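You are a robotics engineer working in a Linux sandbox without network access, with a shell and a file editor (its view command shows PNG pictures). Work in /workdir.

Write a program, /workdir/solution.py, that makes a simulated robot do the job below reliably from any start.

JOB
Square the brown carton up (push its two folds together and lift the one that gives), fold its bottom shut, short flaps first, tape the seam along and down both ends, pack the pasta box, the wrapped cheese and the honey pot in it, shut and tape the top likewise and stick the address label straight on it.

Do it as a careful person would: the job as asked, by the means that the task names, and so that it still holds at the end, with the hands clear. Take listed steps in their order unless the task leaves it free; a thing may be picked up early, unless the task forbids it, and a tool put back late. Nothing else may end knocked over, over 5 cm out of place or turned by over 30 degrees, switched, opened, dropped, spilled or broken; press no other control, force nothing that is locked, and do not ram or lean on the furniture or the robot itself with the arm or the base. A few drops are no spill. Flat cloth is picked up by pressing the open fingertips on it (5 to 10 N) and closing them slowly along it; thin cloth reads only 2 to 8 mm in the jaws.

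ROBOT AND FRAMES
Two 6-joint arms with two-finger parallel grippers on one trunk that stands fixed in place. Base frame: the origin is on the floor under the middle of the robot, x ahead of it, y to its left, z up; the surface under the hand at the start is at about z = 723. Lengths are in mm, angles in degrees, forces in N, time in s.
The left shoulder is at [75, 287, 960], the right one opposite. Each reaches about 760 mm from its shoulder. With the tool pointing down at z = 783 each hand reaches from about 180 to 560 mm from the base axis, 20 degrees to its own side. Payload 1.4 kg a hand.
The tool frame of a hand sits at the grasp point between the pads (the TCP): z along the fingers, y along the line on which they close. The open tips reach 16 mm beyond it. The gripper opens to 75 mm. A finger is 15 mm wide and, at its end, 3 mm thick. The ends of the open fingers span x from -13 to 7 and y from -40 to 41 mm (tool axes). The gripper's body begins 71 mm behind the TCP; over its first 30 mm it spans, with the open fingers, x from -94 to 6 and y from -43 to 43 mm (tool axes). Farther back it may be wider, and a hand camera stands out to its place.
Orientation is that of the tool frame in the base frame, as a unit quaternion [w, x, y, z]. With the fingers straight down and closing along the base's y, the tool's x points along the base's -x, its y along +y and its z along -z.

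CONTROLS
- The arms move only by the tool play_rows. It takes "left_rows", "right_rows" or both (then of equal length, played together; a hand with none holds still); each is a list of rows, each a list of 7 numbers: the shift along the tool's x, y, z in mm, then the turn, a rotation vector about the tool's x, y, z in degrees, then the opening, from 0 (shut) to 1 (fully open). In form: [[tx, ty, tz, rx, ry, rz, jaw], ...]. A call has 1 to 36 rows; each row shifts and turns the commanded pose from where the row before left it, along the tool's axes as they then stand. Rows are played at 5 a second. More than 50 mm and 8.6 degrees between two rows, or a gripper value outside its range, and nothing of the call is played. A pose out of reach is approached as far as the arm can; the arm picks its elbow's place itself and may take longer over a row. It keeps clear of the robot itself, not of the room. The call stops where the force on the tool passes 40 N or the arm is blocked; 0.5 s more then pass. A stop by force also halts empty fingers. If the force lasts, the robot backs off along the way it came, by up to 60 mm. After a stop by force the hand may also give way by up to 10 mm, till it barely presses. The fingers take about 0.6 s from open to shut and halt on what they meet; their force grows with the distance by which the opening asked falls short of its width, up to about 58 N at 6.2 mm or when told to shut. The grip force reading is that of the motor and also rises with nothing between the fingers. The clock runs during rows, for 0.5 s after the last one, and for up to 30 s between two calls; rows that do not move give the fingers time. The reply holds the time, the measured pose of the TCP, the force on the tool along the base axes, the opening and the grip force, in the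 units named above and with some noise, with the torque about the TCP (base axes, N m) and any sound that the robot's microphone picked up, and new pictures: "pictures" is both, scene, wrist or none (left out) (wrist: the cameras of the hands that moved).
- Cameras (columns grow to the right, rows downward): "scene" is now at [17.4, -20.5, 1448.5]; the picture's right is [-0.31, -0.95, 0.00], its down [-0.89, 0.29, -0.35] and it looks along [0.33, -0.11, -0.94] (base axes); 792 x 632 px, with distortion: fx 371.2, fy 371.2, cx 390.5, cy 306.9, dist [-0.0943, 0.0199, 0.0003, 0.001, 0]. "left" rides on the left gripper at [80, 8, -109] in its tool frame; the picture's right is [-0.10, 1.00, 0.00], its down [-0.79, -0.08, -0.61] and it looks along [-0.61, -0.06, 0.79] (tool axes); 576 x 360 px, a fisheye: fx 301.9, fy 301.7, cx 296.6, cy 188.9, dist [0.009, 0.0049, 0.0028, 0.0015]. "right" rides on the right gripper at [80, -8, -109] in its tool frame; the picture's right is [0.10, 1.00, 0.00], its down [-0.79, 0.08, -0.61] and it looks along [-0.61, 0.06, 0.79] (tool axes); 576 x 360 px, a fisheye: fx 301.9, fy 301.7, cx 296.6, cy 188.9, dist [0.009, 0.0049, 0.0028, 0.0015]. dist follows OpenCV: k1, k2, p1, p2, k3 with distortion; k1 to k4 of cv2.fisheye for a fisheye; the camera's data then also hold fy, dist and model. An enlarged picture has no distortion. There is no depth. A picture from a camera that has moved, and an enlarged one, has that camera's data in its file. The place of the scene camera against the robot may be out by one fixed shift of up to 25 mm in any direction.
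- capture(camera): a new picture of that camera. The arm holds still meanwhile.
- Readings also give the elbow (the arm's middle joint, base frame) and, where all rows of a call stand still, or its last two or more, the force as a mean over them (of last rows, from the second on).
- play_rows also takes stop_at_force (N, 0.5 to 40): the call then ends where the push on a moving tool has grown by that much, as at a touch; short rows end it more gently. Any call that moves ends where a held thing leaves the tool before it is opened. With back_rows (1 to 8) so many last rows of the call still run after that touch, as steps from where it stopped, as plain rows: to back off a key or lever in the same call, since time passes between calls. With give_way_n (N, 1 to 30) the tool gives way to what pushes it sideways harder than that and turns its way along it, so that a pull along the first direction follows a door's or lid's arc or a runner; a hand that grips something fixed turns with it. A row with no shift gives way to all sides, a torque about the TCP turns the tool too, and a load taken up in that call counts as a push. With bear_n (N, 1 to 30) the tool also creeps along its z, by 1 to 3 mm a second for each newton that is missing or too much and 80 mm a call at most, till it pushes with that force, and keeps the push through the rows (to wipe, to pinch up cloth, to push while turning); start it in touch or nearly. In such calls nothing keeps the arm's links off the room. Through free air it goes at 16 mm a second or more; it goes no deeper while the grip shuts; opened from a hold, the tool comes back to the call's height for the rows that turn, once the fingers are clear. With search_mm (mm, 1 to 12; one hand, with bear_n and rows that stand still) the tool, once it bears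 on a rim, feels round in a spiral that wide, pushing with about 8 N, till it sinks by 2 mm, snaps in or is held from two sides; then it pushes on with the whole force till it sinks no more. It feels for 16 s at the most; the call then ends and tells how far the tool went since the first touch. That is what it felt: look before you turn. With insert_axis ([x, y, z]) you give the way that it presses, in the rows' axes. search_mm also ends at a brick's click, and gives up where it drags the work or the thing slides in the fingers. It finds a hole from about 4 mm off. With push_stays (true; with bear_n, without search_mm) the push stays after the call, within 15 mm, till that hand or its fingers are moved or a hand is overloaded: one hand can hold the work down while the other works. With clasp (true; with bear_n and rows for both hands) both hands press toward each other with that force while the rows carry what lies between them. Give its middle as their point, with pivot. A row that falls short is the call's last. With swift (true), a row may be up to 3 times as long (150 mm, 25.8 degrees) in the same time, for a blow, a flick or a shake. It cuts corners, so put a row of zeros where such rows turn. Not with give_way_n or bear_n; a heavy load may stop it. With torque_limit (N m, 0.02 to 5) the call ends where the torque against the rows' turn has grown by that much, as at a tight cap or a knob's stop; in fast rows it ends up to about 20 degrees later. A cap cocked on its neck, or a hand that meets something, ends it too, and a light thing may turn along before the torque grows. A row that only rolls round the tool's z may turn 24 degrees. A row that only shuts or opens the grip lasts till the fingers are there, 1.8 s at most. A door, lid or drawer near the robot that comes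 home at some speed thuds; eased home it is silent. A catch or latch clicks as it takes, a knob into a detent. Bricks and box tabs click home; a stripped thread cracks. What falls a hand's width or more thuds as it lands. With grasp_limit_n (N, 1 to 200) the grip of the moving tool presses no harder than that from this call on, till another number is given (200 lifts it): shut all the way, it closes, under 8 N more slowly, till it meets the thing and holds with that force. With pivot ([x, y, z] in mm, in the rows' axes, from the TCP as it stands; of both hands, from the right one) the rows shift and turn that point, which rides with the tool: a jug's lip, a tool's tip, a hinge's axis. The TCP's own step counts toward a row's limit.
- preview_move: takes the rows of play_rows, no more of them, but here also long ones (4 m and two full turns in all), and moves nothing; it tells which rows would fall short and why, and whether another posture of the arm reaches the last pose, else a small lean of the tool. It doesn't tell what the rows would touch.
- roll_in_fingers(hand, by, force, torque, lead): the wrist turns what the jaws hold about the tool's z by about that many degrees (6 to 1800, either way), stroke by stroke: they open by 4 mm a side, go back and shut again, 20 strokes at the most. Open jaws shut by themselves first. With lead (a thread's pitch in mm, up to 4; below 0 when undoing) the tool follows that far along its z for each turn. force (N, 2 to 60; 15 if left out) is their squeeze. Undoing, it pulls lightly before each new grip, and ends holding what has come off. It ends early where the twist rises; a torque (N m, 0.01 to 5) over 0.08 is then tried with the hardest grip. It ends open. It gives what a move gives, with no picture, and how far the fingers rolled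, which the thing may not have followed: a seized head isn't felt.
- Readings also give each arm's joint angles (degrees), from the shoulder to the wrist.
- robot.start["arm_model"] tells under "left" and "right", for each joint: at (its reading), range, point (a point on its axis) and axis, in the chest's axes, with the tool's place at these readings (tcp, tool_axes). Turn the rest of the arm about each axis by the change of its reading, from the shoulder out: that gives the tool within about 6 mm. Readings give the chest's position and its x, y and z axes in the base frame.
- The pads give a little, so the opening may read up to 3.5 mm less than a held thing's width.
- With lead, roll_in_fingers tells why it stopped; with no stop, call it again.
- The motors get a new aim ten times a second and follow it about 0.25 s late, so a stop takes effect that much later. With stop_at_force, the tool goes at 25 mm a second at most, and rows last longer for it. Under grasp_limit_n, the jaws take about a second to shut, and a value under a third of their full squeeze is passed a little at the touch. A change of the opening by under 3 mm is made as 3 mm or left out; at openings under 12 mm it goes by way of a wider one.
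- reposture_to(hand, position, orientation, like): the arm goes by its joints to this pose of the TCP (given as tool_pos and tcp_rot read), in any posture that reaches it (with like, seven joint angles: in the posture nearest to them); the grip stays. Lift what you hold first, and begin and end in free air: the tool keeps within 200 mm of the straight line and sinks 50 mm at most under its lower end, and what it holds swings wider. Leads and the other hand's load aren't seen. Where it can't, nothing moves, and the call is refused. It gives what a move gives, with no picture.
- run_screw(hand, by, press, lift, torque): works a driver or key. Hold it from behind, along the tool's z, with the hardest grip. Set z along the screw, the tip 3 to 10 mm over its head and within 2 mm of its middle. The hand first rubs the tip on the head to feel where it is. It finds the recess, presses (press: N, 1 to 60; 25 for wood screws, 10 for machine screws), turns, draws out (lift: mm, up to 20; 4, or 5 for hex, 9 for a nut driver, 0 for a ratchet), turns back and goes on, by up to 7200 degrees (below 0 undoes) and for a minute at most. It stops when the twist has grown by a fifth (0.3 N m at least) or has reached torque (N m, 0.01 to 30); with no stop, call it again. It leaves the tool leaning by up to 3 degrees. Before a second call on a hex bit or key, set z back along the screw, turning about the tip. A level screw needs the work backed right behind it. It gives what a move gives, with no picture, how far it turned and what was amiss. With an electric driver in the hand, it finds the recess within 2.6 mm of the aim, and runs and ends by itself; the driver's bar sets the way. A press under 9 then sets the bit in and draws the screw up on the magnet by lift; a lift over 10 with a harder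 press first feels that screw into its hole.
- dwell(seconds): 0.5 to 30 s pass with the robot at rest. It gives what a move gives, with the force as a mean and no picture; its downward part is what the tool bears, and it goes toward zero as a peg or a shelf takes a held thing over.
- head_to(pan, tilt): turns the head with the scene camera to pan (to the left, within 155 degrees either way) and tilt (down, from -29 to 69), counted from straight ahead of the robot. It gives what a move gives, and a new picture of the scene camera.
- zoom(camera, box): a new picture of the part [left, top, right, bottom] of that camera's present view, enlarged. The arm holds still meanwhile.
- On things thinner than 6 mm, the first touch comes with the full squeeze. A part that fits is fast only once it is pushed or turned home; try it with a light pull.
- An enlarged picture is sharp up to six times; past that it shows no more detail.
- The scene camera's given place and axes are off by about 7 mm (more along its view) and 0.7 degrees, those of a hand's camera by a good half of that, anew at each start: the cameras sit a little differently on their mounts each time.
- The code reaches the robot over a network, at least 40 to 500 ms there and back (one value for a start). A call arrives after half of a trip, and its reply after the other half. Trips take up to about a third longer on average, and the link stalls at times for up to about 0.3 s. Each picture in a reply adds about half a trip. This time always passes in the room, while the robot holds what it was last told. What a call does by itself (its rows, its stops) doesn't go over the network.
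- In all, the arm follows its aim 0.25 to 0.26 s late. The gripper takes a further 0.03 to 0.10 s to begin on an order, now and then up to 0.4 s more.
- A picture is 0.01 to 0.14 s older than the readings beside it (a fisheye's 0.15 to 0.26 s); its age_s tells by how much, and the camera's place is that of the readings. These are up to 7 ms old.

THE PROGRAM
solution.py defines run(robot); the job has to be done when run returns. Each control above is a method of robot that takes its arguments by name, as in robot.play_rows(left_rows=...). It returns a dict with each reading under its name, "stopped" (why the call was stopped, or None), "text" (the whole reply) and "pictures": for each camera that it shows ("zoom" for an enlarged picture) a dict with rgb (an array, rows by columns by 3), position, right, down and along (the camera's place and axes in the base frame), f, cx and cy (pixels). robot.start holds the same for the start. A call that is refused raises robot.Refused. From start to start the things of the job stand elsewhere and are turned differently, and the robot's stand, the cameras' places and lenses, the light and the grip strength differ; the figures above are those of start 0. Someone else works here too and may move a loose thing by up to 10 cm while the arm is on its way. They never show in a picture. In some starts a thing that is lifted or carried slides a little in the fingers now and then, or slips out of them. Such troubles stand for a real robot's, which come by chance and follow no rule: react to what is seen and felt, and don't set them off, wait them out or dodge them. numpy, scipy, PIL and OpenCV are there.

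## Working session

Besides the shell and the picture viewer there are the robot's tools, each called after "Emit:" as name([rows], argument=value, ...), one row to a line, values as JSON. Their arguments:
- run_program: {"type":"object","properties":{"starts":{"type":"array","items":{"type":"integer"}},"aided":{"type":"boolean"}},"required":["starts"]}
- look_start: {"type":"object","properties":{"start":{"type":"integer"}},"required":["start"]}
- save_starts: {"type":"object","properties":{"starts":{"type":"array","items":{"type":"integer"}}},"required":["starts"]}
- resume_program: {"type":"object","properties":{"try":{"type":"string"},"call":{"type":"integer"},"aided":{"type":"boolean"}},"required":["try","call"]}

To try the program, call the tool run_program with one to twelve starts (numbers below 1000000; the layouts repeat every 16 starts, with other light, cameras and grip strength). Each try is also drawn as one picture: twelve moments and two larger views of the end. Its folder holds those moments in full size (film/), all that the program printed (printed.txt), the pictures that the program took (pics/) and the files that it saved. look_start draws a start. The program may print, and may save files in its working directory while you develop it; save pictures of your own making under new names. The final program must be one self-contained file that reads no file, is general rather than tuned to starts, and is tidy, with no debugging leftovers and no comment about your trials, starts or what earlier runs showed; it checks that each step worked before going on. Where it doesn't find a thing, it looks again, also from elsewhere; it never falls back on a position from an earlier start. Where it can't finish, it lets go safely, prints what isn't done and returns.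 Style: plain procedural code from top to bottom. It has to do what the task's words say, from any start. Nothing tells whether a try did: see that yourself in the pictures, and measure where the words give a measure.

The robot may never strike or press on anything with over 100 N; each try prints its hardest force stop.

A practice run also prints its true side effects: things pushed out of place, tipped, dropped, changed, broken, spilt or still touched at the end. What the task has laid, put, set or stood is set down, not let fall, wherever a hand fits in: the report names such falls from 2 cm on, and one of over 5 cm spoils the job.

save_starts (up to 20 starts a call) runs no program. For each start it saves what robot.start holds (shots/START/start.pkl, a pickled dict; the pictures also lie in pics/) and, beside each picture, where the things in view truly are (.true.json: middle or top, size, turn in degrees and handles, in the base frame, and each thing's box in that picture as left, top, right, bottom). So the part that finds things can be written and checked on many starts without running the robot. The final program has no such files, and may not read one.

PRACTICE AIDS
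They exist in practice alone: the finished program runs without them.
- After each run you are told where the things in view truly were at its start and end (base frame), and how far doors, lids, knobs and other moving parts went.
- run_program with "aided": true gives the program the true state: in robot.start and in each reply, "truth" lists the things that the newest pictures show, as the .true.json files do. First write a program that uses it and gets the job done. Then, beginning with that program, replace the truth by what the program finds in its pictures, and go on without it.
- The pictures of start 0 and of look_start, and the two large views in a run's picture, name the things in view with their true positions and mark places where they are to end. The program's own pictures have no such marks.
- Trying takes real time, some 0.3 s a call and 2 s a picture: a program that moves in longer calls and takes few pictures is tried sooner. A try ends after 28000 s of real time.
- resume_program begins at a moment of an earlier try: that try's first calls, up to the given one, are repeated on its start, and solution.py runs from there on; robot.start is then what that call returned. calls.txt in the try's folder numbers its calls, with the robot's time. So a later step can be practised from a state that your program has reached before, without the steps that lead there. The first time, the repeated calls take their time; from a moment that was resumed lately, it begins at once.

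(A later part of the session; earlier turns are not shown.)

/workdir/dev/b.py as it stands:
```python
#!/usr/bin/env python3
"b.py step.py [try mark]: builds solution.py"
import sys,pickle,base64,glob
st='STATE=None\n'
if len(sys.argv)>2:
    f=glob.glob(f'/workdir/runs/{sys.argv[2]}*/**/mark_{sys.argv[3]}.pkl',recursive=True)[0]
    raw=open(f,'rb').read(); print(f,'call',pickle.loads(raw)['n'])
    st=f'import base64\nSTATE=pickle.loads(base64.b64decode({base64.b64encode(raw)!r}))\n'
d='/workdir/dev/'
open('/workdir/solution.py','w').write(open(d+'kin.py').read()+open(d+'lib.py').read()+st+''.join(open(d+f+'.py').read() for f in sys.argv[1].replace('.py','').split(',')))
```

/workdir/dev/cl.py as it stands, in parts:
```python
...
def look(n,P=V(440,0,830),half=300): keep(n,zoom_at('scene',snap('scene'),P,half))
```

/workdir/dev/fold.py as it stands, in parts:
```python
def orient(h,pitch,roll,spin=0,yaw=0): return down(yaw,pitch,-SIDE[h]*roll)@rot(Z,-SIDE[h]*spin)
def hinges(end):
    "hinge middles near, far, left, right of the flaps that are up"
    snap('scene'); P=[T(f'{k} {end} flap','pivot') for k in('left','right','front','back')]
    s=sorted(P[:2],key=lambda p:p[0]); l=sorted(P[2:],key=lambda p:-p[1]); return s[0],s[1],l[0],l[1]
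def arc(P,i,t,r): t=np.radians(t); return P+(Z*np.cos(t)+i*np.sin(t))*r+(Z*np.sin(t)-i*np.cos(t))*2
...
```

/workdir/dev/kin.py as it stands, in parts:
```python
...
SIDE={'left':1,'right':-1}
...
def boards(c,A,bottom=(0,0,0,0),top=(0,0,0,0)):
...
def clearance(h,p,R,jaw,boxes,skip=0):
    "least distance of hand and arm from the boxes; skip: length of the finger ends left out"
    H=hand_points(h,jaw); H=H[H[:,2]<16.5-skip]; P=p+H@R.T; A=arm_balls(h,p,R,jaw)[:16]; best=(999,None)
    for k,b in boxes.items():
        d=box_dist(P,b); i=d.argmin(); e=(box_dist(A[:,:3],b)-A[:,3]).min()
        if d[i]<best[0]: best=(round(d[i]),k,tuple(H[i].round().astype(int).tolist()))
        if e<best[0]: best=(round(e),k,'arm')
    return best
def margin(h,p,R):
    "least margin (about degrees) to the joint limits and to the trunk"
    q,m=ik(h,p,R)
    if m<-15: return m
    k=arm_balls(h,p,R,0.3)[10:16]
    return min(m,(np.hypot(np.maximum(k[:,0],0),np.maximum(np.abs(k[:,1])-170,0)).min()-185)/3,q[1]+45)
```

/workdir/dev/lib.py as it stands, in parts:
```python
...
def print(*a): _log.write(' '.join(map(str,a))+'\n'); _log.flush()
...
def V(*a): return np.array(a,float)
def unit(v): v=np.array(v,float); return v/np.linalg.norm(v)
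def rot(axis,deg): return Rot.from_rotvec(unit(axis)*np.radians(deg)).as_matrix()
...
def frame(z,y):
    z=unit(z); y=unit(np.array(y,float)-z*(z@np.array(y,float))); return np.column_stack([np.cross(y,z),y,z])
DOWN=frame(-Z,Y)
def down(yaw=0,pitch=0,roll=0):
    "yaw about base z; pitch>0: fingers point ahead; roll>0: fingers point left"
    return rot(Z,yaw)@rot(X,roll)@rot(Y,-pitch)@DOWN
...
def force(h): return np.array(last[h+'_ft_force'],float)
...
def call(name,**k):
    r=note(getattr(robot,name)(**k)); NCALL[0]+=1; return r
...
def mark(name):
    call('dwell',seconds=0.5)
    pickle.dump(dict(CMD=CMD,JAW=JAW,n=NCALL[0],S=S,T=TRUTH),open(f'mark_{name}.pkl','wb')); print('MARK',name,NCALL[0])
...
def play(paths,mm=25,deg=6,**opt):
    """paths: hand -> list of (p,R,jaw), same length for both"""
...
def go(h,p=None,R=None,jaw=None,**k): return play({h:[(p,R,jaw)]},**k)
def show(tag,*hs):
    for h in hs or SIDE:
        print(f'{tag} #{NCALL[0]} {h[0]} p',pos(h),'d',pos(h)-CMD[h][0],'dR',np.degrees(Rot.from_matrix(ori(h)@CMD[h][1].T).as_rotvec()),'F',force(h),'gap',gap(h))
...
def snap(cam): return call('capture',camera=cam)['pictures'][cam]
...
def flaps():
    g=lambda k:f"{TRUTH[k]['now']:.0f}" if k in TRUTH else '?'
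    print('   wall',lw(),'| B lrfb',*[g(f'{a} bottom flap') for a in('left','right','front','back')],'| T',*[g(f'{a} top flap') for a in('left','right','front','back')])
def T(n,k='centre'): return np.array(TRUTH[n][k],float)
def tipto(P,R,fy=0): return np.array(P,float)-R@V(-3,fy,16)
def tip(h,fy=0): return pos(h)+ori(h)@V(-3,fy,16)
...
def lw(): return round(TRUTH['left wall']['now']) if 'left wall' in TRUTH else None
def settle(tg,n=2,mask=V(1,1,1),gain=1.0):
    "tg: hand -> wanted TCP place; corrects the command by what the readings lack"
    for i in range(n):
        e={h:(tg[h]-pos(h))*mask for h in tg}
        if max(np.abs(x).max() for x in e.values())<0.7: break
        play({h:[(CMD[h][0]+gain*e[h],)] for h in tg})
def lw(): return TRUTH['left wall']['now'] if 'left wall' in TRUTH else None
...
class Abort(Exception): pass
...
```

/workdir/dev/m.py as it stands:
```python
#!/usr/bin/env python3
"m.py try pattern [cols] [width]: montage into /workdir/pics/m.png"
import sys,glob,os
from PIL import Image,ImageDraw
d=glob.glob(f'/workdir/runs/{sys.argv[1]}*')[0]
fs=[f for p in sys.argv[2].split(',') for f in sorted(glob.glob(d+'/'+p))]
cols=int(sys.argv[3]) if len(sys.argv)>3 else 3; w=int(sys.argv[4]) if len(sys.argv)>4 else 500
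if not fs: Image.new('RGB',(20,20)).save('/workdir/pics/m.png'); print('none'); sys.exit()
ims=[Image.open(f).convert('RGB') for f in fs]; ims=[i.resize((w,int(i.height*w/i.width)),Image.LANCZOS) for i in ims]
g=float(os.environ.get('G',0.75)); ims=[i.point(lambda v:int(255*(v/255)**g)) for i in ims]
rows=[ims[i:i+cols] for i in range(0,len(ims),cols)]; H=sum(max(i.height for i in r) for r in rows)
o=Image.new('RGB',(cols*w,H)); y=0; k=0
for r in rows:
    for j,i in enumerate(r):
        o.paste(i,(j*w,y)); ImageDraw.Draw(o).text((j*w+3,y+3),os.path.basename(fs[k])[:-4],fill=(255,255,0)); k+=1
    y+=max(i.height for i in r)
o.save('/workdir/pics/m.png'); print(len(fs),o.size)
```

```bash
cd /workdir/dev; cat > s10.py <<'EOF'
exec(open('off.py').read())
for x in (400,430,460,500):
  for y in (-60,20):
   for yaw in (0,):
    c=V(x,y,807); A=rot(Z,yaw); B=boards(c,A); del B['bB']; res=[]
    for flip in (1,-1):
      for psi in range(-20,91,10):
        for off in (-80,-40,0,40,80):
          for d in range(0,60,5):
            z=rot(Z,psi)@rot(Y,d)@X; R=A@frame(z,-Z*flip); p=c+A@V(-103,off,82)-R@V(3,0,16)
            m=min(margin('right',p,R),margin('right',p-A@X*40,R)+3)
            if m>2 and clearance('right',p,R,0.5,B)[0]>6: res.append((d,-round(m),flip,psi,off)); break
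    res.sort(); print(x,y,yaw,res[:6])
EOF
time python3 s10.py
```

```text
400 -60 0 [(35, -11, -1, 70, -40), (40, -21, -1, 80, -40), (40, -17, -1, 80, 0), (40, -15, -1, 80, 40), (40, -15, -1, 80, 80), (40, -8, -1, 70, 0)]
400 20 0 [(35, -5, -1, 70, -40), (40, -17, -1, 80, 80), (40, -16, -1, 80, 40), (40, -15, -1, 80, -40), (40, -15, -1, 80, 0), (40, -10, -1, 70, 80)]
430 -60 0 [(10, -5, 1, 90, 40), (10, -4, 1, 90, 80), (15, -4, -1, 60, 80), (20, -5, -1, 60, 40), (35, -20, -1, 70, -40), (35, -10, -1, 60, -40)]
430 20 0 [(10, -6, 1, 90, 80), (10, -5, -1, 60, 80), (10, -4, 1, 90, 40), (20, -5, -1, 60, 40), (35, -14, -1, 70, -40), (35, -6, -1, 60, -40)]
460 -60 0 [(10, -11, 1, 90, 80), (10, -5, 1, 90, 40), (10, -3, -1, 60, 80), (10, -3, 1, 80, 80), (15, -4, -1, 50, 80), (15, -4, 1, 80, 40)]
460 20 0 [(10, -14, 1, 90, 80), (10, -13, 1, 90, 40), (10, -12, -1, 60, 80), (10, -6, -1, 50, 80), (10, -6, 1, 80, 80), (10, -5, 1, 80, 40)]
500 -60 0 [(5, -5, 1, -20, 40), (5, -3, 1, -20, 0), (10, -11, 1, 80, 80), (10, -10, -1, 60, 80), (10, -10, 1, 80, 40), (10, -8, 1, 90, 80)]
500 20 0 [(5, -5, 1, -20, -40), (5, -4, 1, -20, 0), (5, -3, -1, 30, 80), (5, -3, -1, 50, 80), (5, -3, 1, -20, -80), (5, -3, 1, 60, 80)]
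real	0m7.200s
user	0m7.224s
sys	0m0.090s
```

```bash
cd /workdir/dev; cat > su.py <<'EOF'
def stand_path(c,yaw0,end,yaw1,off=0,psi=65,dip=15,depth=28,shear=0):
    "c: middle of the lying tube; yaw0: heading of its axis; end: middle of where it is to stand"
    def pose(t,yaw,mid,g,up=0,deep=depth,loose=0):
        A=rot(Z,yaw)@rot(Y,t); o=V(mid[0],mid[1],723+131*np.sin(np.radians(t))+84*np.cos(np.radians(t))+up)
        R=A@rot(Y,loose)@frame(rot(Z,psi)@X,-Z)
        return (o+A@V(-131+deep,off+shear*(1-t/90),82)-R@V(3,0,16),R,g/75)
    a=rot(Z,yaw0)@X; m=c+a*(131-156*np.cos(np.radians(dip+32.7)))
    W=[pose(0,yaw0,c,50,10,-15,dip),pose(0,yaw0,c,50,0,depth,dip),pose(dip/2,yaw0,(c+m)/2,20,0,depth,dip/2),pose(dip*0.7,yaw0,c+(m-c)*0.7,0,0,depth,dip*0.3)]
    W2=[pose(t,yaw0+(yaw1-yaw0)*(t-dip)/(90-dip),m+(end-m)*min(1,(t-dip)/50),0,30) for t in np.linspace(dip,90,7)]
    return W,W2,pose(90,yaw1,end,0,0)
EOF
cat > s7.py <<'EOF'
exec(open('off.py').read()); exec(open('su.py').read())
res=[]
for psi in (40,50,60,70,80):
 for dip in (10,15,20,25):
  for off in (-40,0,30):
   ms=[]
   for c,y0,end,y1 in (((495,40),0,(430,0),0),((495,-80),8,(430,-60),0),((495,-20),-8,(450,0),0)):
    c=V(*c,807); W,W2,F=stand_path(c,y0,V(*end,0),y1,psi=psi,dip=dip,off=off)
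    B=boards(c,rot(Z,y0)); b={'b':B.pop('bB')}
    ms.append([round(margin('right',p,R)) for p,R,j in W+W2+[F]])
   res.append((np.min(ms),psi,dip,off,np.min(ms,0).tolist(),clearance('right',*W[1],B),clearance('right',*W[1],b)))
res.sort(key=lambda e:-e[0])
for r in res[:14]: print(*r)
EOF
python3 s7.py
```

```text
1 70 25 30 [1, 8, 22, 23, 23, 25, 26, 26, 26, 24, 22, 22] (-1, 'b', (100, -23, -107)) (2, 'b', (6, 14, -71))
0 70 20 30 [0, 3, 17, 22, 23, 25, 27, 27, 27, 25, 22, 22] (2, 'rB', (100, 7, -107)) (4, 'b', (6, 14, -71))
-2 70 25 0 [-2, 5, 18, 18, 18, 21, 22, 23, 23, 22, 21, 21] (15, 'rB', (70, 7, -107)) (2, 'b', (6, 14, -71))
-3 70 25 -40 [-3, 1, 12, 12, 13, 15, 18, 19, 20, 19, 19, 19] (8, 'rB', (6, 14, -71)) (7, 'b', (6, 14, -71))
-3 80 25 30 [-3, 1, 11, 10, 10, 12, 14, 15, 15, 15, 14, 14] (-1, 'rB', (62, -4, -128)) (0, 'b', (70, -23, -107))
-4 60 25 30 [-4, 7, 17, 22, 28, 32, 39, 38, 37, 27, 8, 14] (2, 'rB', (100, 7, -107)) (3, 'b', (70, 7, -107))
-4 70 20 0 [-4, -1, 15, 18, 18, 21, 23, 23, 23, 22, 21, 21] (15, 'rB', (70, 7, -107)) (4, 'b', (6, 14, -71))
-5 60 20 30 [-5, 7, 14, 17, 21, 25, 32, 39, 38, 29, 8, 14] (2, 'rB', (100, 7, -107)) (4, 'b', (70, 7, -107))
-6 60 25 0 [-6, 5, 15, 19, 26, 30, 35, 35, 34, 31, 10, 16] (17, 'rB', (70, 7, -107)) (12, 'b', (-17, 25, 0))
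-6 70 15 30 [-6, -3, 8, 12, 22, 24, 28, 28, 27, 25, 22, 22] (2, 'rB', (100, 7, -107)) (5, 'b', (6, 0, -71))
-6 80 20 30 [-6, -3, 11, 11, 10, 13, 14, 16, 16, 15, 14, 14] (-1, 'rB', (62, -4, -128)) (2, 'b', (38, -4, -128))
-6 80 25 0 [-6, -2, 6, 6, 6, 8, 10, 11, 12, 12, 11, 11] (5, 'rB', (6, 14, -101)) (2, 'b', (-8, 14, -71))
-7 60 20 0 [-7, 4, 12, 15, 19, 23, 30, 36, 35, 32, 10, 16] (17, 'rB', (70, 7, -107)) (14, 'b', (-13, 25, -8))
-8 50 25 30 [-8, 4, 13, 18, 24, 29, 36, 45, 32, 14, -6, 0] (3, 'rB', (100, 7, -107)) (4, 'b', (70, 7, -107))
```

```bash
cd /workdir/dev; python3 - <<'EOF'
s=open('su.py').read()
s=s.replace("W=[pose(0,yaw0,c,50,10,-15,dip),pose(0,yaw0,c,50,0,depth,dip)","p,R,j=pose(0,yaw0,c,50,0,depth,dip)\n    W=[(p-R[:,2]*(depth+14)/np.cos(np.radians(psi))/np.cos(np.radians(dip))*1.0,R,j),(p,R,j)")
open('su.py','w').write(s)
s=open('s7.py').read()
s=s.replace("(40,50,60,70,80)","(30,40,45,50,55,60,70)").replace("(10,15,20,25)","(15,20,25,30)").replace("(-40,0,30)","(-30,0,15)").replace("(450,0),0)","(430,0),0)").replace('495','500')
open('s7.py','w').write(s)
EOF
python3 s7.py
```

```text
-7 60 25 0 [-7, 7, 16, 21, 27, 30, 35, 35, 34, 33, 19, 26] (17, 'rB', (70, 7, -107)) (12, 'b', (-17, 25, 0))
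-7 60 30 0 [-7, 8, 20, 26, 31, 33, 34, 34, 34, 33, 19, 26] (17, 'rB', (70, 7, -107)) (10, 'b', (-17, 25, 0))
-7 60 30 15 [-7, 9, 21, 27, 33, 35, 36, 36, 35, 34, 18, 24] (2, 'rB', (70, 7, -107)) (9, 'b', (70, 7, -107))
-8 60 20 0 [-8, 6, 13, 17, 21, 23, 28, 36, 35, 33, 19, 26] (17, 'rB', (70, 7, -107)) (14, 'b', (-13, 25, -8))
-8 60 20 15 [-8, 7, 14, 18, 22, 24, 29, 37, 36, 34, 18, 24] (2, 'rB', (70, 7, -107)) (10, 'b', (70, 7, -107))
-8 60 25 15 [-8, 8, 17, 22, 28, 31, 36, 37, 36, 34, 18, 24] (2, 'rB', (70, 7, -107)) (10, 'b', (70, 7, -107))
-10 55 20 15 [-10, 5, 12, 15, 19, 22, 28, 36, 42, 31, 11, 18] (5, 'rB', (70, 7, -107)) (8, 'b', (70, 7, -107))
-10 55 25 -30 [-10, 3, 12, 17, 23, 26, 32, 38, 38, 31, 14, 21] (33, 'rB', (8, 25, -71)) (12, 'b', (8, 25, -35))
-10 55 25 0 [-10, 5, 14, 19, 25, 28, 34, 41, 40, 31, 12, 19] (17, 'rB', (70, 7, -107)) (12, 'b', (8, 25, -35))
-10 55 25 15 [-10, 6, 15, 20, 26, 29, 35, 43, 41, 29, 11, 18] (6, 'rB', (70, 7, -107)) (8, 'b', (70, 7, -107))
-10 55 30 -30 [-10, 4, 16, 22, 29, 32, 35, 37, 37, 30, 14, 21] (33, 'rB', (8, 25, -71)) (10, 'b', (-2, 25, -16))
-10 55 30 0 [-10, 6, 18, 24, 32, 36, 40, 40, 37, 30, 12, 19] (18, 'rB', (70, 7, -107)) (10, 'b', (-2, 25, -16))
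-10 55 30 15 [-10, 7, 19, 25, 34, 37, 42, 42, 35, 28, 11, 18] (8, 'rB', (70, 7, -107)) (8, 'b', (70, 7, -107))
-11 50 30 15 [-11, 5, 17, 23, 32, 36, 42, 41, 30, 22, 4, 11] (14, 'rB', (70, 7, -107)) (9, 'b', (70, 7, -107))
```

```bash
cd /workdir/dev; cat > t25.py <<'EOF'
def main():
    call('head_to',pan=0,tilt=58)
    go('left',V(330,330,1000),DOWN,0); h='right'
    R=down(0,20,0); N=lambda x,z:(tipto(V(x,15,z),R),R,1)
    play({h:[(V(300,-200,1000),R,1),N(290,930),N(290,862)]}); play({h:[N(368,862)]},mm=10); play({h:[N(350,862),N(340,930)]}); snap('scene'); flaps()
    b,f=T('back wall'),T('front top flap','pivot'); print(b,f,T('back bottom flap','axis'))
    ax=T('back bottom flap','axis'); yaw=np.degrees(np.arctan2(ax[0],-ax[1])); sh=-160*np.cos(np.radians(lw())); c=b-rot(Z,yaw)@V(0,sh/2,80); print(c,yaw)
    W,W2,F=stand_path(c,yaw,V(430,0,0),0,psi=60,dip=25,shear=sh/2)
    p,R,j=W[0]; play({h:[(p+V(-10,0,40),R,j),W[0]]}); play({h:W[1:2]},mm=12); look('a0')
    play({h:W[2:]},mm=6,deg=3,grasp_limit_n=30); look('a1'); flaps(); print(T('back bottom flap','pivot'),tip(h))
    play({h:W2[:4]},mm=15,deg=4); look('a2'); flaps()
    play({h:W2[4:]},mm=15,deg=4); look('a3'); flaps(); show('hang',h); print(hinges('bottom'),tip(h))
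    play({h:[F]},mm=5); show('down',h); snap('scene'); flaps()
    go(h,jaw=0.4); p,R=CMD[h]; play({h:[(p-R[:,2]*30+Z*35,R),(p-R[:,2]*120+V(-40,0,30),R)]}); look('a4'); flaps()
    go(h,V(400,-230,1020),orient(h,20,30),0)
    mark('up')
    snap('scene'); P=sorted([T(f'{k} bottom flap','pivot') for k in('left','right')],key=lambda p:-p[1]); v=unit(P[0]-P[1]); yaw=np.degrees(np.arctan2(-v[0],v[1])); print(P,yaw)
    H={'left':(P[0],-v),'right':(P[1],v)}
    def A(h,t,rad=60):
        R=orient(h,12,np.interp(t,[60,130],[35,15]),-80,yaw); return (tipto(arc(*H[h],t,rad),R),R,0)
    play({h:[A(h,-50,150),A(h,-25,70)] for h in SIDE})
    for top in (45,90,110,130,150):
        r=play({h:[A(h,t) for t in range(0,top+1,5)] for h in SIDE},mm=12); settle({h:A(h,top)[0] for h in SIDE})
        look(f'b{top:03}'); print(top,'F',force('left'),force('right'),T('front bottom flap','pivot')); flaps()
        play({h:[A(h,t) for t in range(top,-1,-15)] for h in SIDE},mm=15); snap('scene'); print('  free'); flaps()
        if r['stopped']: break
EOF
python3 b.py su,cl,fold,t25 020 end
```

```text
/workdir/runs/020_start10/mark_end.pkl call 155
```

Emit:
resume_program(try="020_start10", call=155, aided=true)

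```text
start 10: the program ran to its end; ended at 409 s after 59 calls; force stops 2, the hardest at 48 N; side effects: none; picture: runs/043_start10/film.png
truly, at the start (base frame, mm): pasta box middle [517.0, 396.0, 750.0], turned 133.0 degrees; brown carton inside top [407.0, 114.0, 806.0], turned -91.0 degrees; wrapped cheese middle [321.0, 364.0, 740.0], turned 144.0 degrees; honey pot middle [398.0, -456.0, 751.0], turned 46.0 degrees; address label middle [665.0, 279.0, 795.0], turned -112.0 degrees; brown carton back bottom flap middle [356.0, -45.0, 734.0], turned to 0.0 degrees (shut 90.0, open 0.0); brown carton front bottom flap middle [360.0, 115.0, 725.0], turned to 0.0 degrees (shut 90.0, open 0.0); brown carton back wall middle [448.0, -47.0, 734.0], turned to 178.0 degrees (shut 90.0, open 0.0); brown carton left bottom flap middle [365.0, 155.0, 731.0], turned to 0.0 degrees (shut 90.0, open 0.0); brown carton left wall middle [452.0, 153.0, 731.0], turned to 2.0 degrees (shut 90.0, open 0.0); brown carton back top flap middle [539.0, -50.0, 734.0], turned to 0.0 degrees (shut 90.0, open 0.0); brown carton front top flap middle [543.0, 110.0, 725.0], turned to 0.0 degrees (shut 90.0, open 0.0); brown carton left top flap middle [540.0, 150.0, 731.0], turned to 0.0 degrees (shut 90.0, open 0.0); red tape gun middle [443.0, -330.0, 749.0], turned 4.0 degrees
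truly, at the end (base frame, mm): brown carton middle [357.0, 1.0, 854.0], turned -1.0 degrees; pasta box middle [517.0, 396.0, 750.0], turned 133.0 degrees; brown carton inside top [358.0, 82.0, 899.0], turned -1.0 degrees; wrapped cheese middle [321.0, 364.0, 740.0], turned 144.0 degrees; address label middle [665.0, 279.0, 795.0], turned -112.0 degrees; brown carton back bottom flap middle [490.0, 93.0, 946.0], turned to 1.4 degrees (shut 90.0, open 0.0); brown carton front bottom flap middle [357.0, 2.0, 946.0], turned to 1.3 degrees (shut 90.0, open 0.0); brown carton left bottom flap middle [302.0, 51.0, 942.0], turned to -0.7 degrees (shut 90.0, open 0.0); brown carton back wall middle [490.0, 94.0, 854.0], turned to 145.1 degrees (shut 90.0, open 0.0); brown carton right bottom flap middle [544.0, 43.0, 942.0], turned to -0.7 degrees (shut 90.0, open 0.0); brown carton left wall middle [302.0, 51.0, 854.0], turned to 34.9 degrees (shut 90.0, open 0.0); brown carton right wall middle [544.0, 44.0, 854.0], turned to 34.9 degrees (shut 90.0, open 0.0); brown carton back top flap middle [490.0, 95.0, 763.0], turned to -1.0 degrees (shut 90.0, open 0.0); brown carton left top flap middle [302.0, 51.0, 767.0], turned to 0.4 degrees (shut 90.0, open 0.0); brown carton front top flap middle [357.0, 1.0, 763.0], turned to -0.2 degrees (shut 90.0, open 0.0); brown carton right top flap middle [544.0, 44.0, 767.0], turned to -0.1 degrees (shut 90.0, open 0.0)
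truly, parts that move: brown carton back bottom flap turns from 90 (shut) to 0 (open) degrees: 0 at the start, -7.4 to 1.4 on the way, 1.4 at the end; brown carton front bottom flap turns from 90 (shut) to 0 (open) degrees: 0 at the start, -4.6 to 1.4 on the way, 1.3 at the end; brown carton back wall turns from 90 (shut) to 0 (open) degrees: 178 at the start, 98 to 178 on the way, 145.1 at the end; brown carton left bottom flap turns from 90 (shut) to 0 (open) degrees: 0 at the start, -1.2 to 7.3 on the way, -0.7 at the end; brown carton left wall turns from 90 (shut) to 0 (open) degrees: 2 at the start, 2 to 82 on the way, 34.9 at the end; brown carton back top flap turns from 90 (shut) to 0 (open) degrees: 0 at the start, -8.2 to 1.2 on the way, -1 at the end; brown carton front top flap turns from 90 (shut) to 0 (open) degrees: 0 at the start, -7.1 to 4.5 on the way, -0.2 at the end; brown carton left top flap turns from 90 (shut) to 0 (open) degrees: 0 at the start, 0 to 0.7 on the way, 0.4 at the end
```

```bash
cd /workdir; head -c 5000 runs/043*/log.txt; python3 dev/m.py 043 'a?.png,b???.png' 4 400
```

```text
   wall 81.0 | B lrfb -1 -0 1 0 | T 1 -0 0 0
[501.  16. 886.] [551.  42. 725.] [ 0. -1.  0.]
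[500.6  28.5 806. ] 1.7183580016554572
   wall 79.9 | B lrfb -1 -0 1 -7 | T 1 -0 4 0
[504.  17. 929.] [451.   20.1 964.4]
   wall 79.7 | B lrfb -1 -0 1 -0 | T 1 -0 4 0
   wall 79.7 | B lrfb -1 -0 1 -2 | T 1 -0 1 0
hang #174 r p [ 511.5  -14.5 1000.3] d [-0.5 -2.1  2.7] dR [-0.9 -1.8  0.3] F [-11.   -1.5  -4.7] gap 2.9
(array([426., 126., 924.]), array([ 433., -118.,  934.]), array([348.,  16., 930.]), array([510.,  -7., 936.])) [511.6   0.8 994.7]
down #176 r p [506.5 -14.2 971. ] d [-5.5 -1.8  3.4] dR [-0.2  0.2  0.5] F [ 7.7 -1.6  4.6] gap 2.9
   wall 81.4 | B lrfb -1 -0 1 -1 | T 1 -0 1 0
   wall 81.2 | B lrfb -1 -0 1 -1 | T 1 -0 1 0
MARK up 183
[array([422., 118., 901.]), array([ 430., -125.,  901.])] 1.8855997707796843
45 F [2.  3.6 5.7] [-8.2 -3.6 -3. ] [357.  23. 905.]
   wall 34.7 | B lrfb 7 5 -4 -3 | T 1 -0 1 1
  free
   wall 52.6 | B lrfb 2 1 -2 -1 | T 1 -0 -0 1
90 F [-11.8  14.5  17.1] [ 6.8 -3.  11.1] [363.  48. 905.]
   wall 5.3 | B lrfb 2 4 -2 -4 | T 1 -0 -4 -8
  free
   wall 37.8 | B lrfb 1 1 -1 -1 | T 1 -0 -0 -1
  TEXT 201 stopped in row 1 (left hand): the force on the tool passed its limit at 48 N (the readings are from after the stop); the commanded pose is now the measured one
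110 F [-5.5 10.4 24. ] [-0.9 -1.4 11.4] [367.  36. 905.]
   wall 2.0 | B lrfb -0 1 0 -1 | T 0 -0 -1 -1
  free
   wall 36.1 | B lrfb -0 1 1 -1 | T 0 -0 -1 -1
  TEXT 207 stopped in row 27 (left hand): the force on the tool passed its limit at 43 N (the readings are from after the stop) (hand on the other arm); the commanded pose is now the measured one
130 F [ 6.7 -4.  -0.6] [-6.8 -2.7  0.2] [360. -20. 905.]
   wall 13.5 | B lrfb -0 -0 1 0 | T 0 -0 -0 -1
  free
   wall 34.9 | B lrfb -1 -1 1 1 | T 0 -0 -0 -1
9 (1600, 957)
```

View /workdir/pics/m.png

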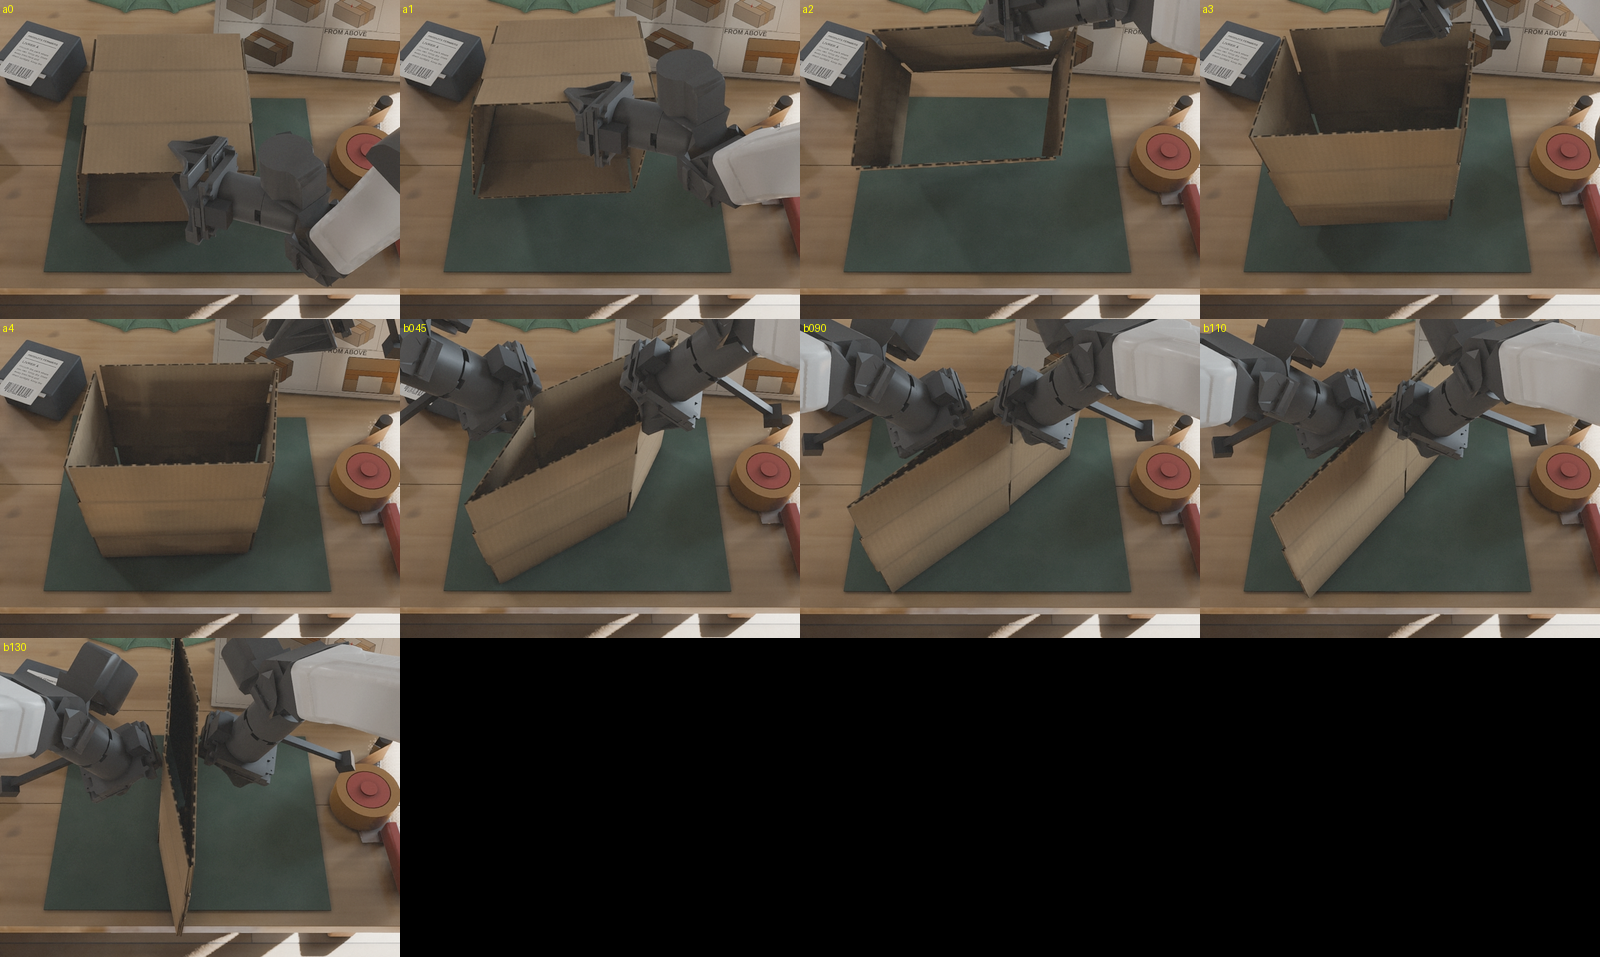

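```bash
cd /workdir/dev
cat > t26.py <<'EOF'
import time
def main():
    call('head_to',pan=0,tilt=58)
    C=T('front bottom flap','pivot'); u=unit(np.cross(T('front bottom flap','axis'),Z)); C=C+u*51; v=np.cross(Z,u); C[2]=723; yaw=np.degrees(np.arctan2(u[1],u[0]))
    G=32
    def F(th,inn,steep=None):
        R=down(yaw,0,32); t=np.radians(th); f=C-v*(120+160*np.cos(t))+Z*(4+160*np.sin(t)); d=v*np.cos(np.radians(steep))-Z*np.sin(np.radians(steep))
        dz=G*np.sin(np.radians(32)); lo=f+Z*(4-dz)+v*(dz/np.tan(np.radians(max(th,58))))-v*4
        return (tipto(lo+d*inn,R,-G/2),R,G/75)
    for hold in (0,0,30,60,120):
        play({'right':[F(th,12,60) for th in (100,110,120,130,135)]},mm=10); snap('scene'); a=lw(); t0=time.time()
        for k in range(hold//30): call('dwell',seconds=30)
        play({'right':[F(th,-5,60) for th in (130,120,110,100,90,80,70)]},mm=10); snap('scene'); print(hold,a,lw(),round(time.time()-t0,1),T('front bottom flap','pivot'))
        play({'right':[F(th,5,60) for th in (80,90)]},mm=10)
    play({'right':[F(th,-5,60) for th in (80,70)]},mm=10)
    for k in range(3): call('dwell',seconds=30); snap('scene'); print(lw())
EOF
python3 b.py t26 020 a100
```

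```text
/workdir/runs/020_start10/mark_a100.pkl call 137
```

Emit:
resume_program(try="020_start10", call=137, aided=true)

```text
start 10: the program ran to its end; ended at 647 s after 41 calls; force stops 0; side effects: none; picture: runs/044_start10/film.png
truly, at the start (base frame, mm): pasta box middle [517.0, 396.0, 750.0], turned 133.0 degrees; brown carton inside top [407.0, 114.0, 806.0], turned -91.0 degrees; wrapped cheese middle [321.0, 364.0, 740.0], turned 144.0 degrees; honey pot middle [398.0, -456.0, 751.0], turned 46.0 degrees; address label middle [665.0, 279.0, 795.0], turned -112.0 degrees; brown carton back bottom flap middle [356.0, -45.0, 734.0], turned to 0.0 degrees (shut 90.0, open 0.0); brown carton front bottom flap middle [360.0, 115.0, 725.0], turned to 0.0 degrees (shut 90.0, open 0.0); brown carton back wall middle [448.0, -47.0, 734.0], turned to 178.0 degrees (shut 90.0, open 0.0); brown carton left bottom flap middle [365.0, 155.0, 731.0], turned to 0.0 degrees (shut 90.0, open 0.0); brown carton left wall middle [452.0, 153.0, 731.0], turned to 2.0 degrees (shut 90.0, open 0.0); brown carton back top flap middle [539.0, -50.0, 734.0], turned to 0.0 degrees (shut 90.0, open 0.0); brown carton front top flap middle [543.0, 110.0, 725.0], turned to 0.0 degrees (shut 90.0, open 0.0); brown carton left top flap middle [540.0, 150.0, 731.0], turned to 0.0 degrees (shut 90.0, open 0.0); red tape gun middle [443.0, -330.0, 749.0], turned 4.0 degrees
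truly, at the end (base frame, mm): brown carton middle [453.0, 35.0, 725.0], turned -89.0 degrees; pasta box middle [517.0, 396.0, 750.0], turned 133.0 degrees; brown carton inside top [408.0, 34.0, 806.0], turned -89.0 degrees; brown carton right wall middle [454.0, -82.0, 807.0], turned to 93.4 degrees (shut 90.0, open 0.0); brown carton right bottom flap middle [367.0, -83.0, 806.0], turned to -0.1 degrees (shut 90.0, open 0.0); brown carton right top flap middle [542.0, -81.0, 806.0], turned to -0.1 degrees (shut 90.0, open 0.0); brown carton left wall middle [451.0, 162.0, 806.0], turned to 93.4 degrees (shut 90.0, open 0.0); brown carton left bottom flap middle [364.0, 161.0, 806.0], turned to -1.1 degrees (shut 90.0, open 0.0); brown carton left top flap middle [538.0, 162.0, 806.0], turned to 0.7 degrees (shut 90.0, open 0.0); brown carton back wall middle [453.0, 45.0, 888.0], turned to 86.6 degrees (shut 90.0, open 0.0); brown carton back bottom flap middle [361.0, 43.0, 888.0], turned to 0.1 degrees (shut 90.0, open 0.0); brown carton back top flap middle [544.0, 46.0, 888.0], turned to 0.0 degrees (shut 90.0, open 0.0); red tape gun middle [443.0, -331.0, 749.0], turned 4.0 degrees; brown carton front bottom flap middle [361.0, 34.0, 726.0], turned to 1.1 degrees (shut 90.0, open 0.0); label feeder middle [689.0, 269.0, 757.0], turned -112.0 degrees; carton leaflet middle [788.0, -275.0, 853.0], turned -95.0 degrees
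truly, parts that move: brown carton back bottom flap turns from 90 (shut) to 0 (open) degrees: 0 at the start, 0 to 0.1 on the way, 0.1 at the end; brown carton front bottom flap turns from 90 (shut) to 0 (open) degrees: 0 at the start, 0 to 1.2 on the way, 1.1 at the end; brown carton back wall turns from 90 (shut) to 0 (open) degrees: 178 at the start, 45 to 178 on the way, 86.6 at the end; brown carton left bottom flap turns from 90 (shut) to 0 (open) degrees: 0 at the start, -1.2 to 0 on the way, -1.1 at the end; brown carton left wall turns from 90 (shut) to 0 (open) degrees: 2 at the start, 2 to 135 on the way, 93.4 at the end; brown carton back top flap turns from 90 (shut) to 0 (open) degrees: 0 at the start, 0 to 0 on the way, 0 at the end; brown carton front top flap turns from 90 (shut) to 0 (open) degrees: 0 at the start, 0 to 0 on the way, 0 at the end; brown carton left top flap turns from 90 (shut) to 0 (open) degrees: 0 at the start, 0 to 0.7 on the way, 0.7 at the end
```

```bash
cd /workdir; head -c 3000 runs/044*/log.txt
```

```text
0 134.6 74.0 7.4 [401.  36. 725.]
0 134.1 80.1 7.5 [401.  36. 725.]
30 134.6 93.4 41.7 [402.  35. 725.]
60 134.0 93.4 79.0 [402.  35. 725.]
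120 134.3 93.4 129.8 [402.  34. 725.]
93.4
93.4
93.4
```

```bash
cd /workdir/dev
cat >> fold.py <<'EOF'
def both_short(end,tops,hold=25):
    snap('scene'); P=sorted([T(f'{k} {end} flap','pivot') for k in('left','right')],key=lambda p:-p[1]); v=unit(P[0]-P[1]); yaw=np.degrees(np.arctan2(-v[0],v[1])); print(P,yaw)
    H={'left':(P[0],-v),'right':(P[1],v)}
    def A(h,t,rad=None):
        R=orient(h,12,np.interp(t,[10,80],[5,30]),-90,yaw); return (tipto(arc(*H[h],t,rad or np.interp(t,[-20,25],[62,52])),R),R,0)
    play({h:[(lambda w:(w[0]+Z*50+Y*SIDE[h]*40,orient(h,15,25,-70,yaw),0))(A(h,-35,70)),A(h,-35,70)] for h in SIDE}); t0=-26
    for top in tops:
        r=play({h:[A(h,t) for t in range(t0,top+1,2)] for h in SIDE},mm=12); t0=top
        look(f'b{top:03}'); print(top,'F',force('left'),force('right'),T(f'front {end} flap','pivot'),tip('left')-P[0],tip('right')-P[1]); flaps()
        if r['stopped'] or abs(lw()-90)>25: raise Abort('flap')
    settle({h:A(h,top)[0] for h in SIDE}); call('dwell',seconds=hold); snap('scene'); flaps()
    play({h:[A(h,t) for t in range(top,40,-15)]+[(A(h,45)[0]+Z*80,)] for h in SIDE},mm=15); look('c'); print('  free'); flaps()
EOF
cat > t27.py <<'EOF'
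def main():
    call('head_to',pan=0,tilt=58); h='right'
    C=T('front bottom flap','pivot'); u=unit(np.cross(T('front bottom flap','axis'),Z)); C=C+u*51; v=np.cross(Z,u); C[2]=723; yaw=np.degrees(np.arctan2(u[1],u[0]))
    G=32
    def F(th,inn,steep=None):
        R=down(yaw,0,32); t=np.radians(th); f=C-v*(120+160*np.cos(t))+Z*(4+160*np.sin(t)); d=v*np.cos(np.radians(steep))-Z*np.sin(np.radians(steep))
        dz=G*np.sin(np.radians(32)); lo=f+Z*(4-dz)+v*(dz/np.tan(np.radians(max(th,58))))-v*4
        return (tipto(lo+d*inn,R,-G/2),R,G/75)
    play({h:[F(th,12,60) for th in (100,110,120,130,135)]},mm=10); call('dwell',seconds=14)
    play({h:[F(th,-5,60) for th in (130,120,110,100,90,80,70)]},mm=10); snap('scene'); flaps()
    go(h,CMD[h][0]+Z*60)
    R=down(0,20,0); N=lambda x,z:(tipto(V(x,35,z),R),R,1)
    play({h:[(V(300,-100,1000),R,1),N(290,930),N(290,862)]}); play({h:[N(368,862)]},mm=10); play({h:[N(350,862),N(340,930)]}); snap('scene'); flaps()
    b=T('back wall'); ax=T('back bottom flap','axis'); yaw=np.degrees(np.arctan2(ax[0],-ax[1])); sh=-160*np.cos(np.radians(lw())); c=b-rot(Z,yaw)@V(0,sh/2,80); print(c,yaw)
    W,W2,F=stand_path(c,yaw,V(430,0,0),0,psi=60,dip=25,shear=sh/2)
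    p,R,j=W[0]; play({h:[(p+V(-10,0,40),R,j),W[0]]}); play({h:W[1:2]},mm=12)
    play({h:W[2:]},mm=6,deg=3,grasp_limit_n=30); play({h:W2},mm=15,deg=4); play({h:[F]},mm=5)
    go(h,jaw=0.4); p,R=CMD[h]; play({h:[(p-R[:,2]*30+Z*35,R),(p-R[:,2]*120+V(-40,0,30),R)]})
    go(h,V(400,-230,1020),orient(h,20,30),0); snap('scene'); flaps()
    mark('up')
    both_short('bottom',(0,14,30,60,90,110,130))
    mark('short')
EOF
python3 b.py su,cl,fold,t27 020 a100
```

```text
/workdir/runs/020_start10/mark_a100.pkl call 137
```

Emit:
resume_program(try="020_start10", call=137, aided=true)

```text
start 10: the program ran to its end; ended at 406 s after 52 calls; force stops 0; side effects: none; picture: runs/045_start10/film.png
truly, at the start (base frame, mm): pasta box middle [517.0, 396.0, 750.0], turned 133.0 degrees; brown carton inside top [407.0, 114.0, 806.0], turned -91.0 degrees; wrapped cheese middle [321.0, 364.0, 740.0], turned 144.0 degrees; honey pot middle [398.0, -456.0, 751.0], turned 46.0 degrees; address label middle [665.0, 279.0, 795.0], turned -112.0 degrees; brown carton back bottom flap middle [356.0, -45.0, 734.0], turned to 0.0 degrees (shut 90.0, open 0.0); brown carton front bottom flap middle [360.0, 115.0, 725.0], turned to 0.0 degrees (shut 90.0, open 0.0); brown carton back wall middle [448.0, -47.0, 734.0], turned to 178.0 degrees (shut 90.0, open 0.0); brown carton left bottom flap middle [365.0, 155.0, 731.0], turned to 0.0 degrees (shut 90.0, open 0.0); brown carton left wall middle [452.0, 153.0, 731.0], turned to 2.0 degrees (shut 90.0, open 0.0); brown carton back top flap middle [539.0, -50.0, 734.0], turned to 0.0 degrees (shut 90.0, open 0.0); brown carton front top flap middle [543.0, 110.0, 725.0], turned to 0.0 degrees (shut 90.0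, open 0.0); brown carton left top flap middle [540.0, 150.0, 731.0], turned to 0.0 degrees (shut 90.0, open 0.0); red tape gun middle [443.0, -330.0, 749.0], turned 4.0 degrees
truly, at the end (base frame, mm): brown carton middle [342.0, -17.0, 854.0], turned -87.0 degrees; pasta box middle [517.0, 396.0, 750.0], turned 133.0 degrees; brown carton inside top [424.0, -14.0, 899.0], turned -87.0 degrees; wrapped cheese middle [321.0, 364.0, 740.0], turned 144.0 degrees; address label middle [665.0, 279.0, 795.0], turned -112.0 degrees; brown carton left bottom flap middle [420.0, 68.0, 911.0], turned to 76.4 degrees (shut 90.0, open 0.0); brown carton right bottom flap middle [427.0, -95.0, 902.0], turned to 88.4 degrees (shut 90.0, open 0.0); brown carton front bottom flap middle [343.0, -17.0, 946.0], turned to 1.1 degrees (shut 90.0, open 0.0); brown carton back bottom flap middle [506.0, -11.0, 946.0], turned to -1.4 degrees (shut 90.0, open 0.0); brown carton right wall middle [429.0, -136.0, 854.0], turned to 89.8 degrees (shut 90.0, open 0.0); brown carton left wall middle [418.0, 108.0, 854.0], turned to 89.8 degrees (shut 90.0, open 0.0); brown carton back wall middle [505.0, -11.0, 854.0], turned to 90.2 degrees (shut 90.0, open 0.0); brown carton right top flap middle [429.0, -136.0, 767.0], turned to -0.1 degrees (shut 90.0, open 0.0); brown carton left top flap middle [418.0, 107.0, 767.0], turned to 0.7 degrees (shut 90.0, open 0.0); brown carton front top flap middle [342.0, -17.0, 763.0], turned to -0.1 degrees (shut 90.0, open 0.0); brown carton back top flap middle [504.0, -11.0, 763.0], turned to 1.7 degrees (shut 90.0, open 0.0)
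truly, parts that move: brown carton back bottom flap turns from 90 (shut) to 0 (open) degrees: 0 at the start, -7.8 to 1.2 on the way, -1.4 at the end; brown carton front bottom flap turns from 90 (shut) to 0 (open) degrees: 0 at the start, 0 to 1.2 on the way, 1.1 at the end; brown carton back wall turns from 90 (shut) to 0 (open) degrees: 178 at the start, 45.1 to 178 on the way, 90.2 at the end; brown carton left bottom flap turns from 90 (shut) to 0 (open) degrees: 0 at the start, -1.2 to 131.1 on the way, 76.4 at the end; brown carton left wall turns from 90 (shut) to 0 (open) degrees: 2 at the start, 2 to 134.9 on the way, 89.8 at the end; brown carton back top flap turns from 90 (shut) to 0 (open) degrees: 0 at the start, 0 to 4.9 on the way, 1.7 at the end; brown carton front top flap turns from 90 (shut) to 0 (open) degrees: 0 at the start, -3.3 to 1.5 on the way, -0.1 at the end; brown carton left top flap turns from 90 (shut) to 0 (open) degrees: 0 at the start, 0 to 0.7 on the way, 0.7 at the end
```

```bash
cd /workdir; head -c 5000 runs/045*/log.txt; python3 dev/m.py 045 'b???.png,c.png' 4 400
```

```text
   wall 92.9 | B lrfb -1 -0 1 0 | T 1 -0 0 0
   wall 92.8 | B lrfb -1 -0 1 1 | T 1 -0 0 0
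[501.1  42.1 808. ] 1.1457628381751035
   wall 89.6 | B lrfb -1 -0 1 -1 | T 1 -0 0 0
MARK up 157
[array([417., 110., 901.]), array([ 426., -134.,  901.])] 2.1124112702290994
0 F [-6.3  7.7 -3.2] [-2.4 -4.3 -0.7] [340. -17. 905.] [-0.5  8.1 58.8] [-6.5 -7.  64.5]
   wall 90.0 | B lrfb 9 7 1 -1 | T 1 -0 2 0
14 F [ 5.5 -2.6  7.6] [4.4 0.5 9.8] [341. -17. 905.] [ 1.2 -1.3 56.4] [-5.3  2.8 62.6]
   wall 89.7 | B lrfb 16 14 1 -1 | T 1 -0 0 0
30 F [ 4.9 -1.6  5.6] [5.2 1.4 6.4] [342. -17. 905.] [  2.6 -18.   47.3] [-5.3 19.5 54. ]
   wall 89.7 | B lrfb 28 26 1 -1 | T 1 -0 0 0
60 F [5.7 0.1 4.9] [ 4.7 -3.7  5.8] [341. -17. 905.] [ -0.9 -27.5  25. ] [-10.2  15.   30.1]
   wall 89.7 | B lrfb 48 30 1 -1 | T 1 -0 0 0
90 F [-0.7  2.8  7. ] [-0.8 -7.4 12.8] [347. -17. 905.] [  4.6 -38.8   3.3] [-6.4 30.2  8.7]
   wall 89.7 | B lrfb 81 92 1 -1 | T 1 -0 -3 5
110 F [ 0.8 -0.1  4.9] [ 0.  -0.5  6. ] [342. -17. 905.] [  7.6 -52.5 -10.6] [-6.1 55.3 -4. ]
   wall 89.8 | B lrfb 100 108 1 -1 | T 1 -0 -0 2
130 F [ 0.2 -2.6  6.3] [0.3 2.7 4.7] [342. -17. 905.] [  7.  -49.8 -24.2] [ -8.8  49.2 -20.1]
   wall 89.8 | B lrfb 116 127 1 -1 | T 1 -0 -0 2
   wall 89.8 | B lrfb 128 145 1 -1 | T 1 -0 -0 2
  free
   wall 89.8 | B lrfb 76 88 1 -1 | T 1 -0 -0 2
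MARK short 188
8 (1600, 638)
```

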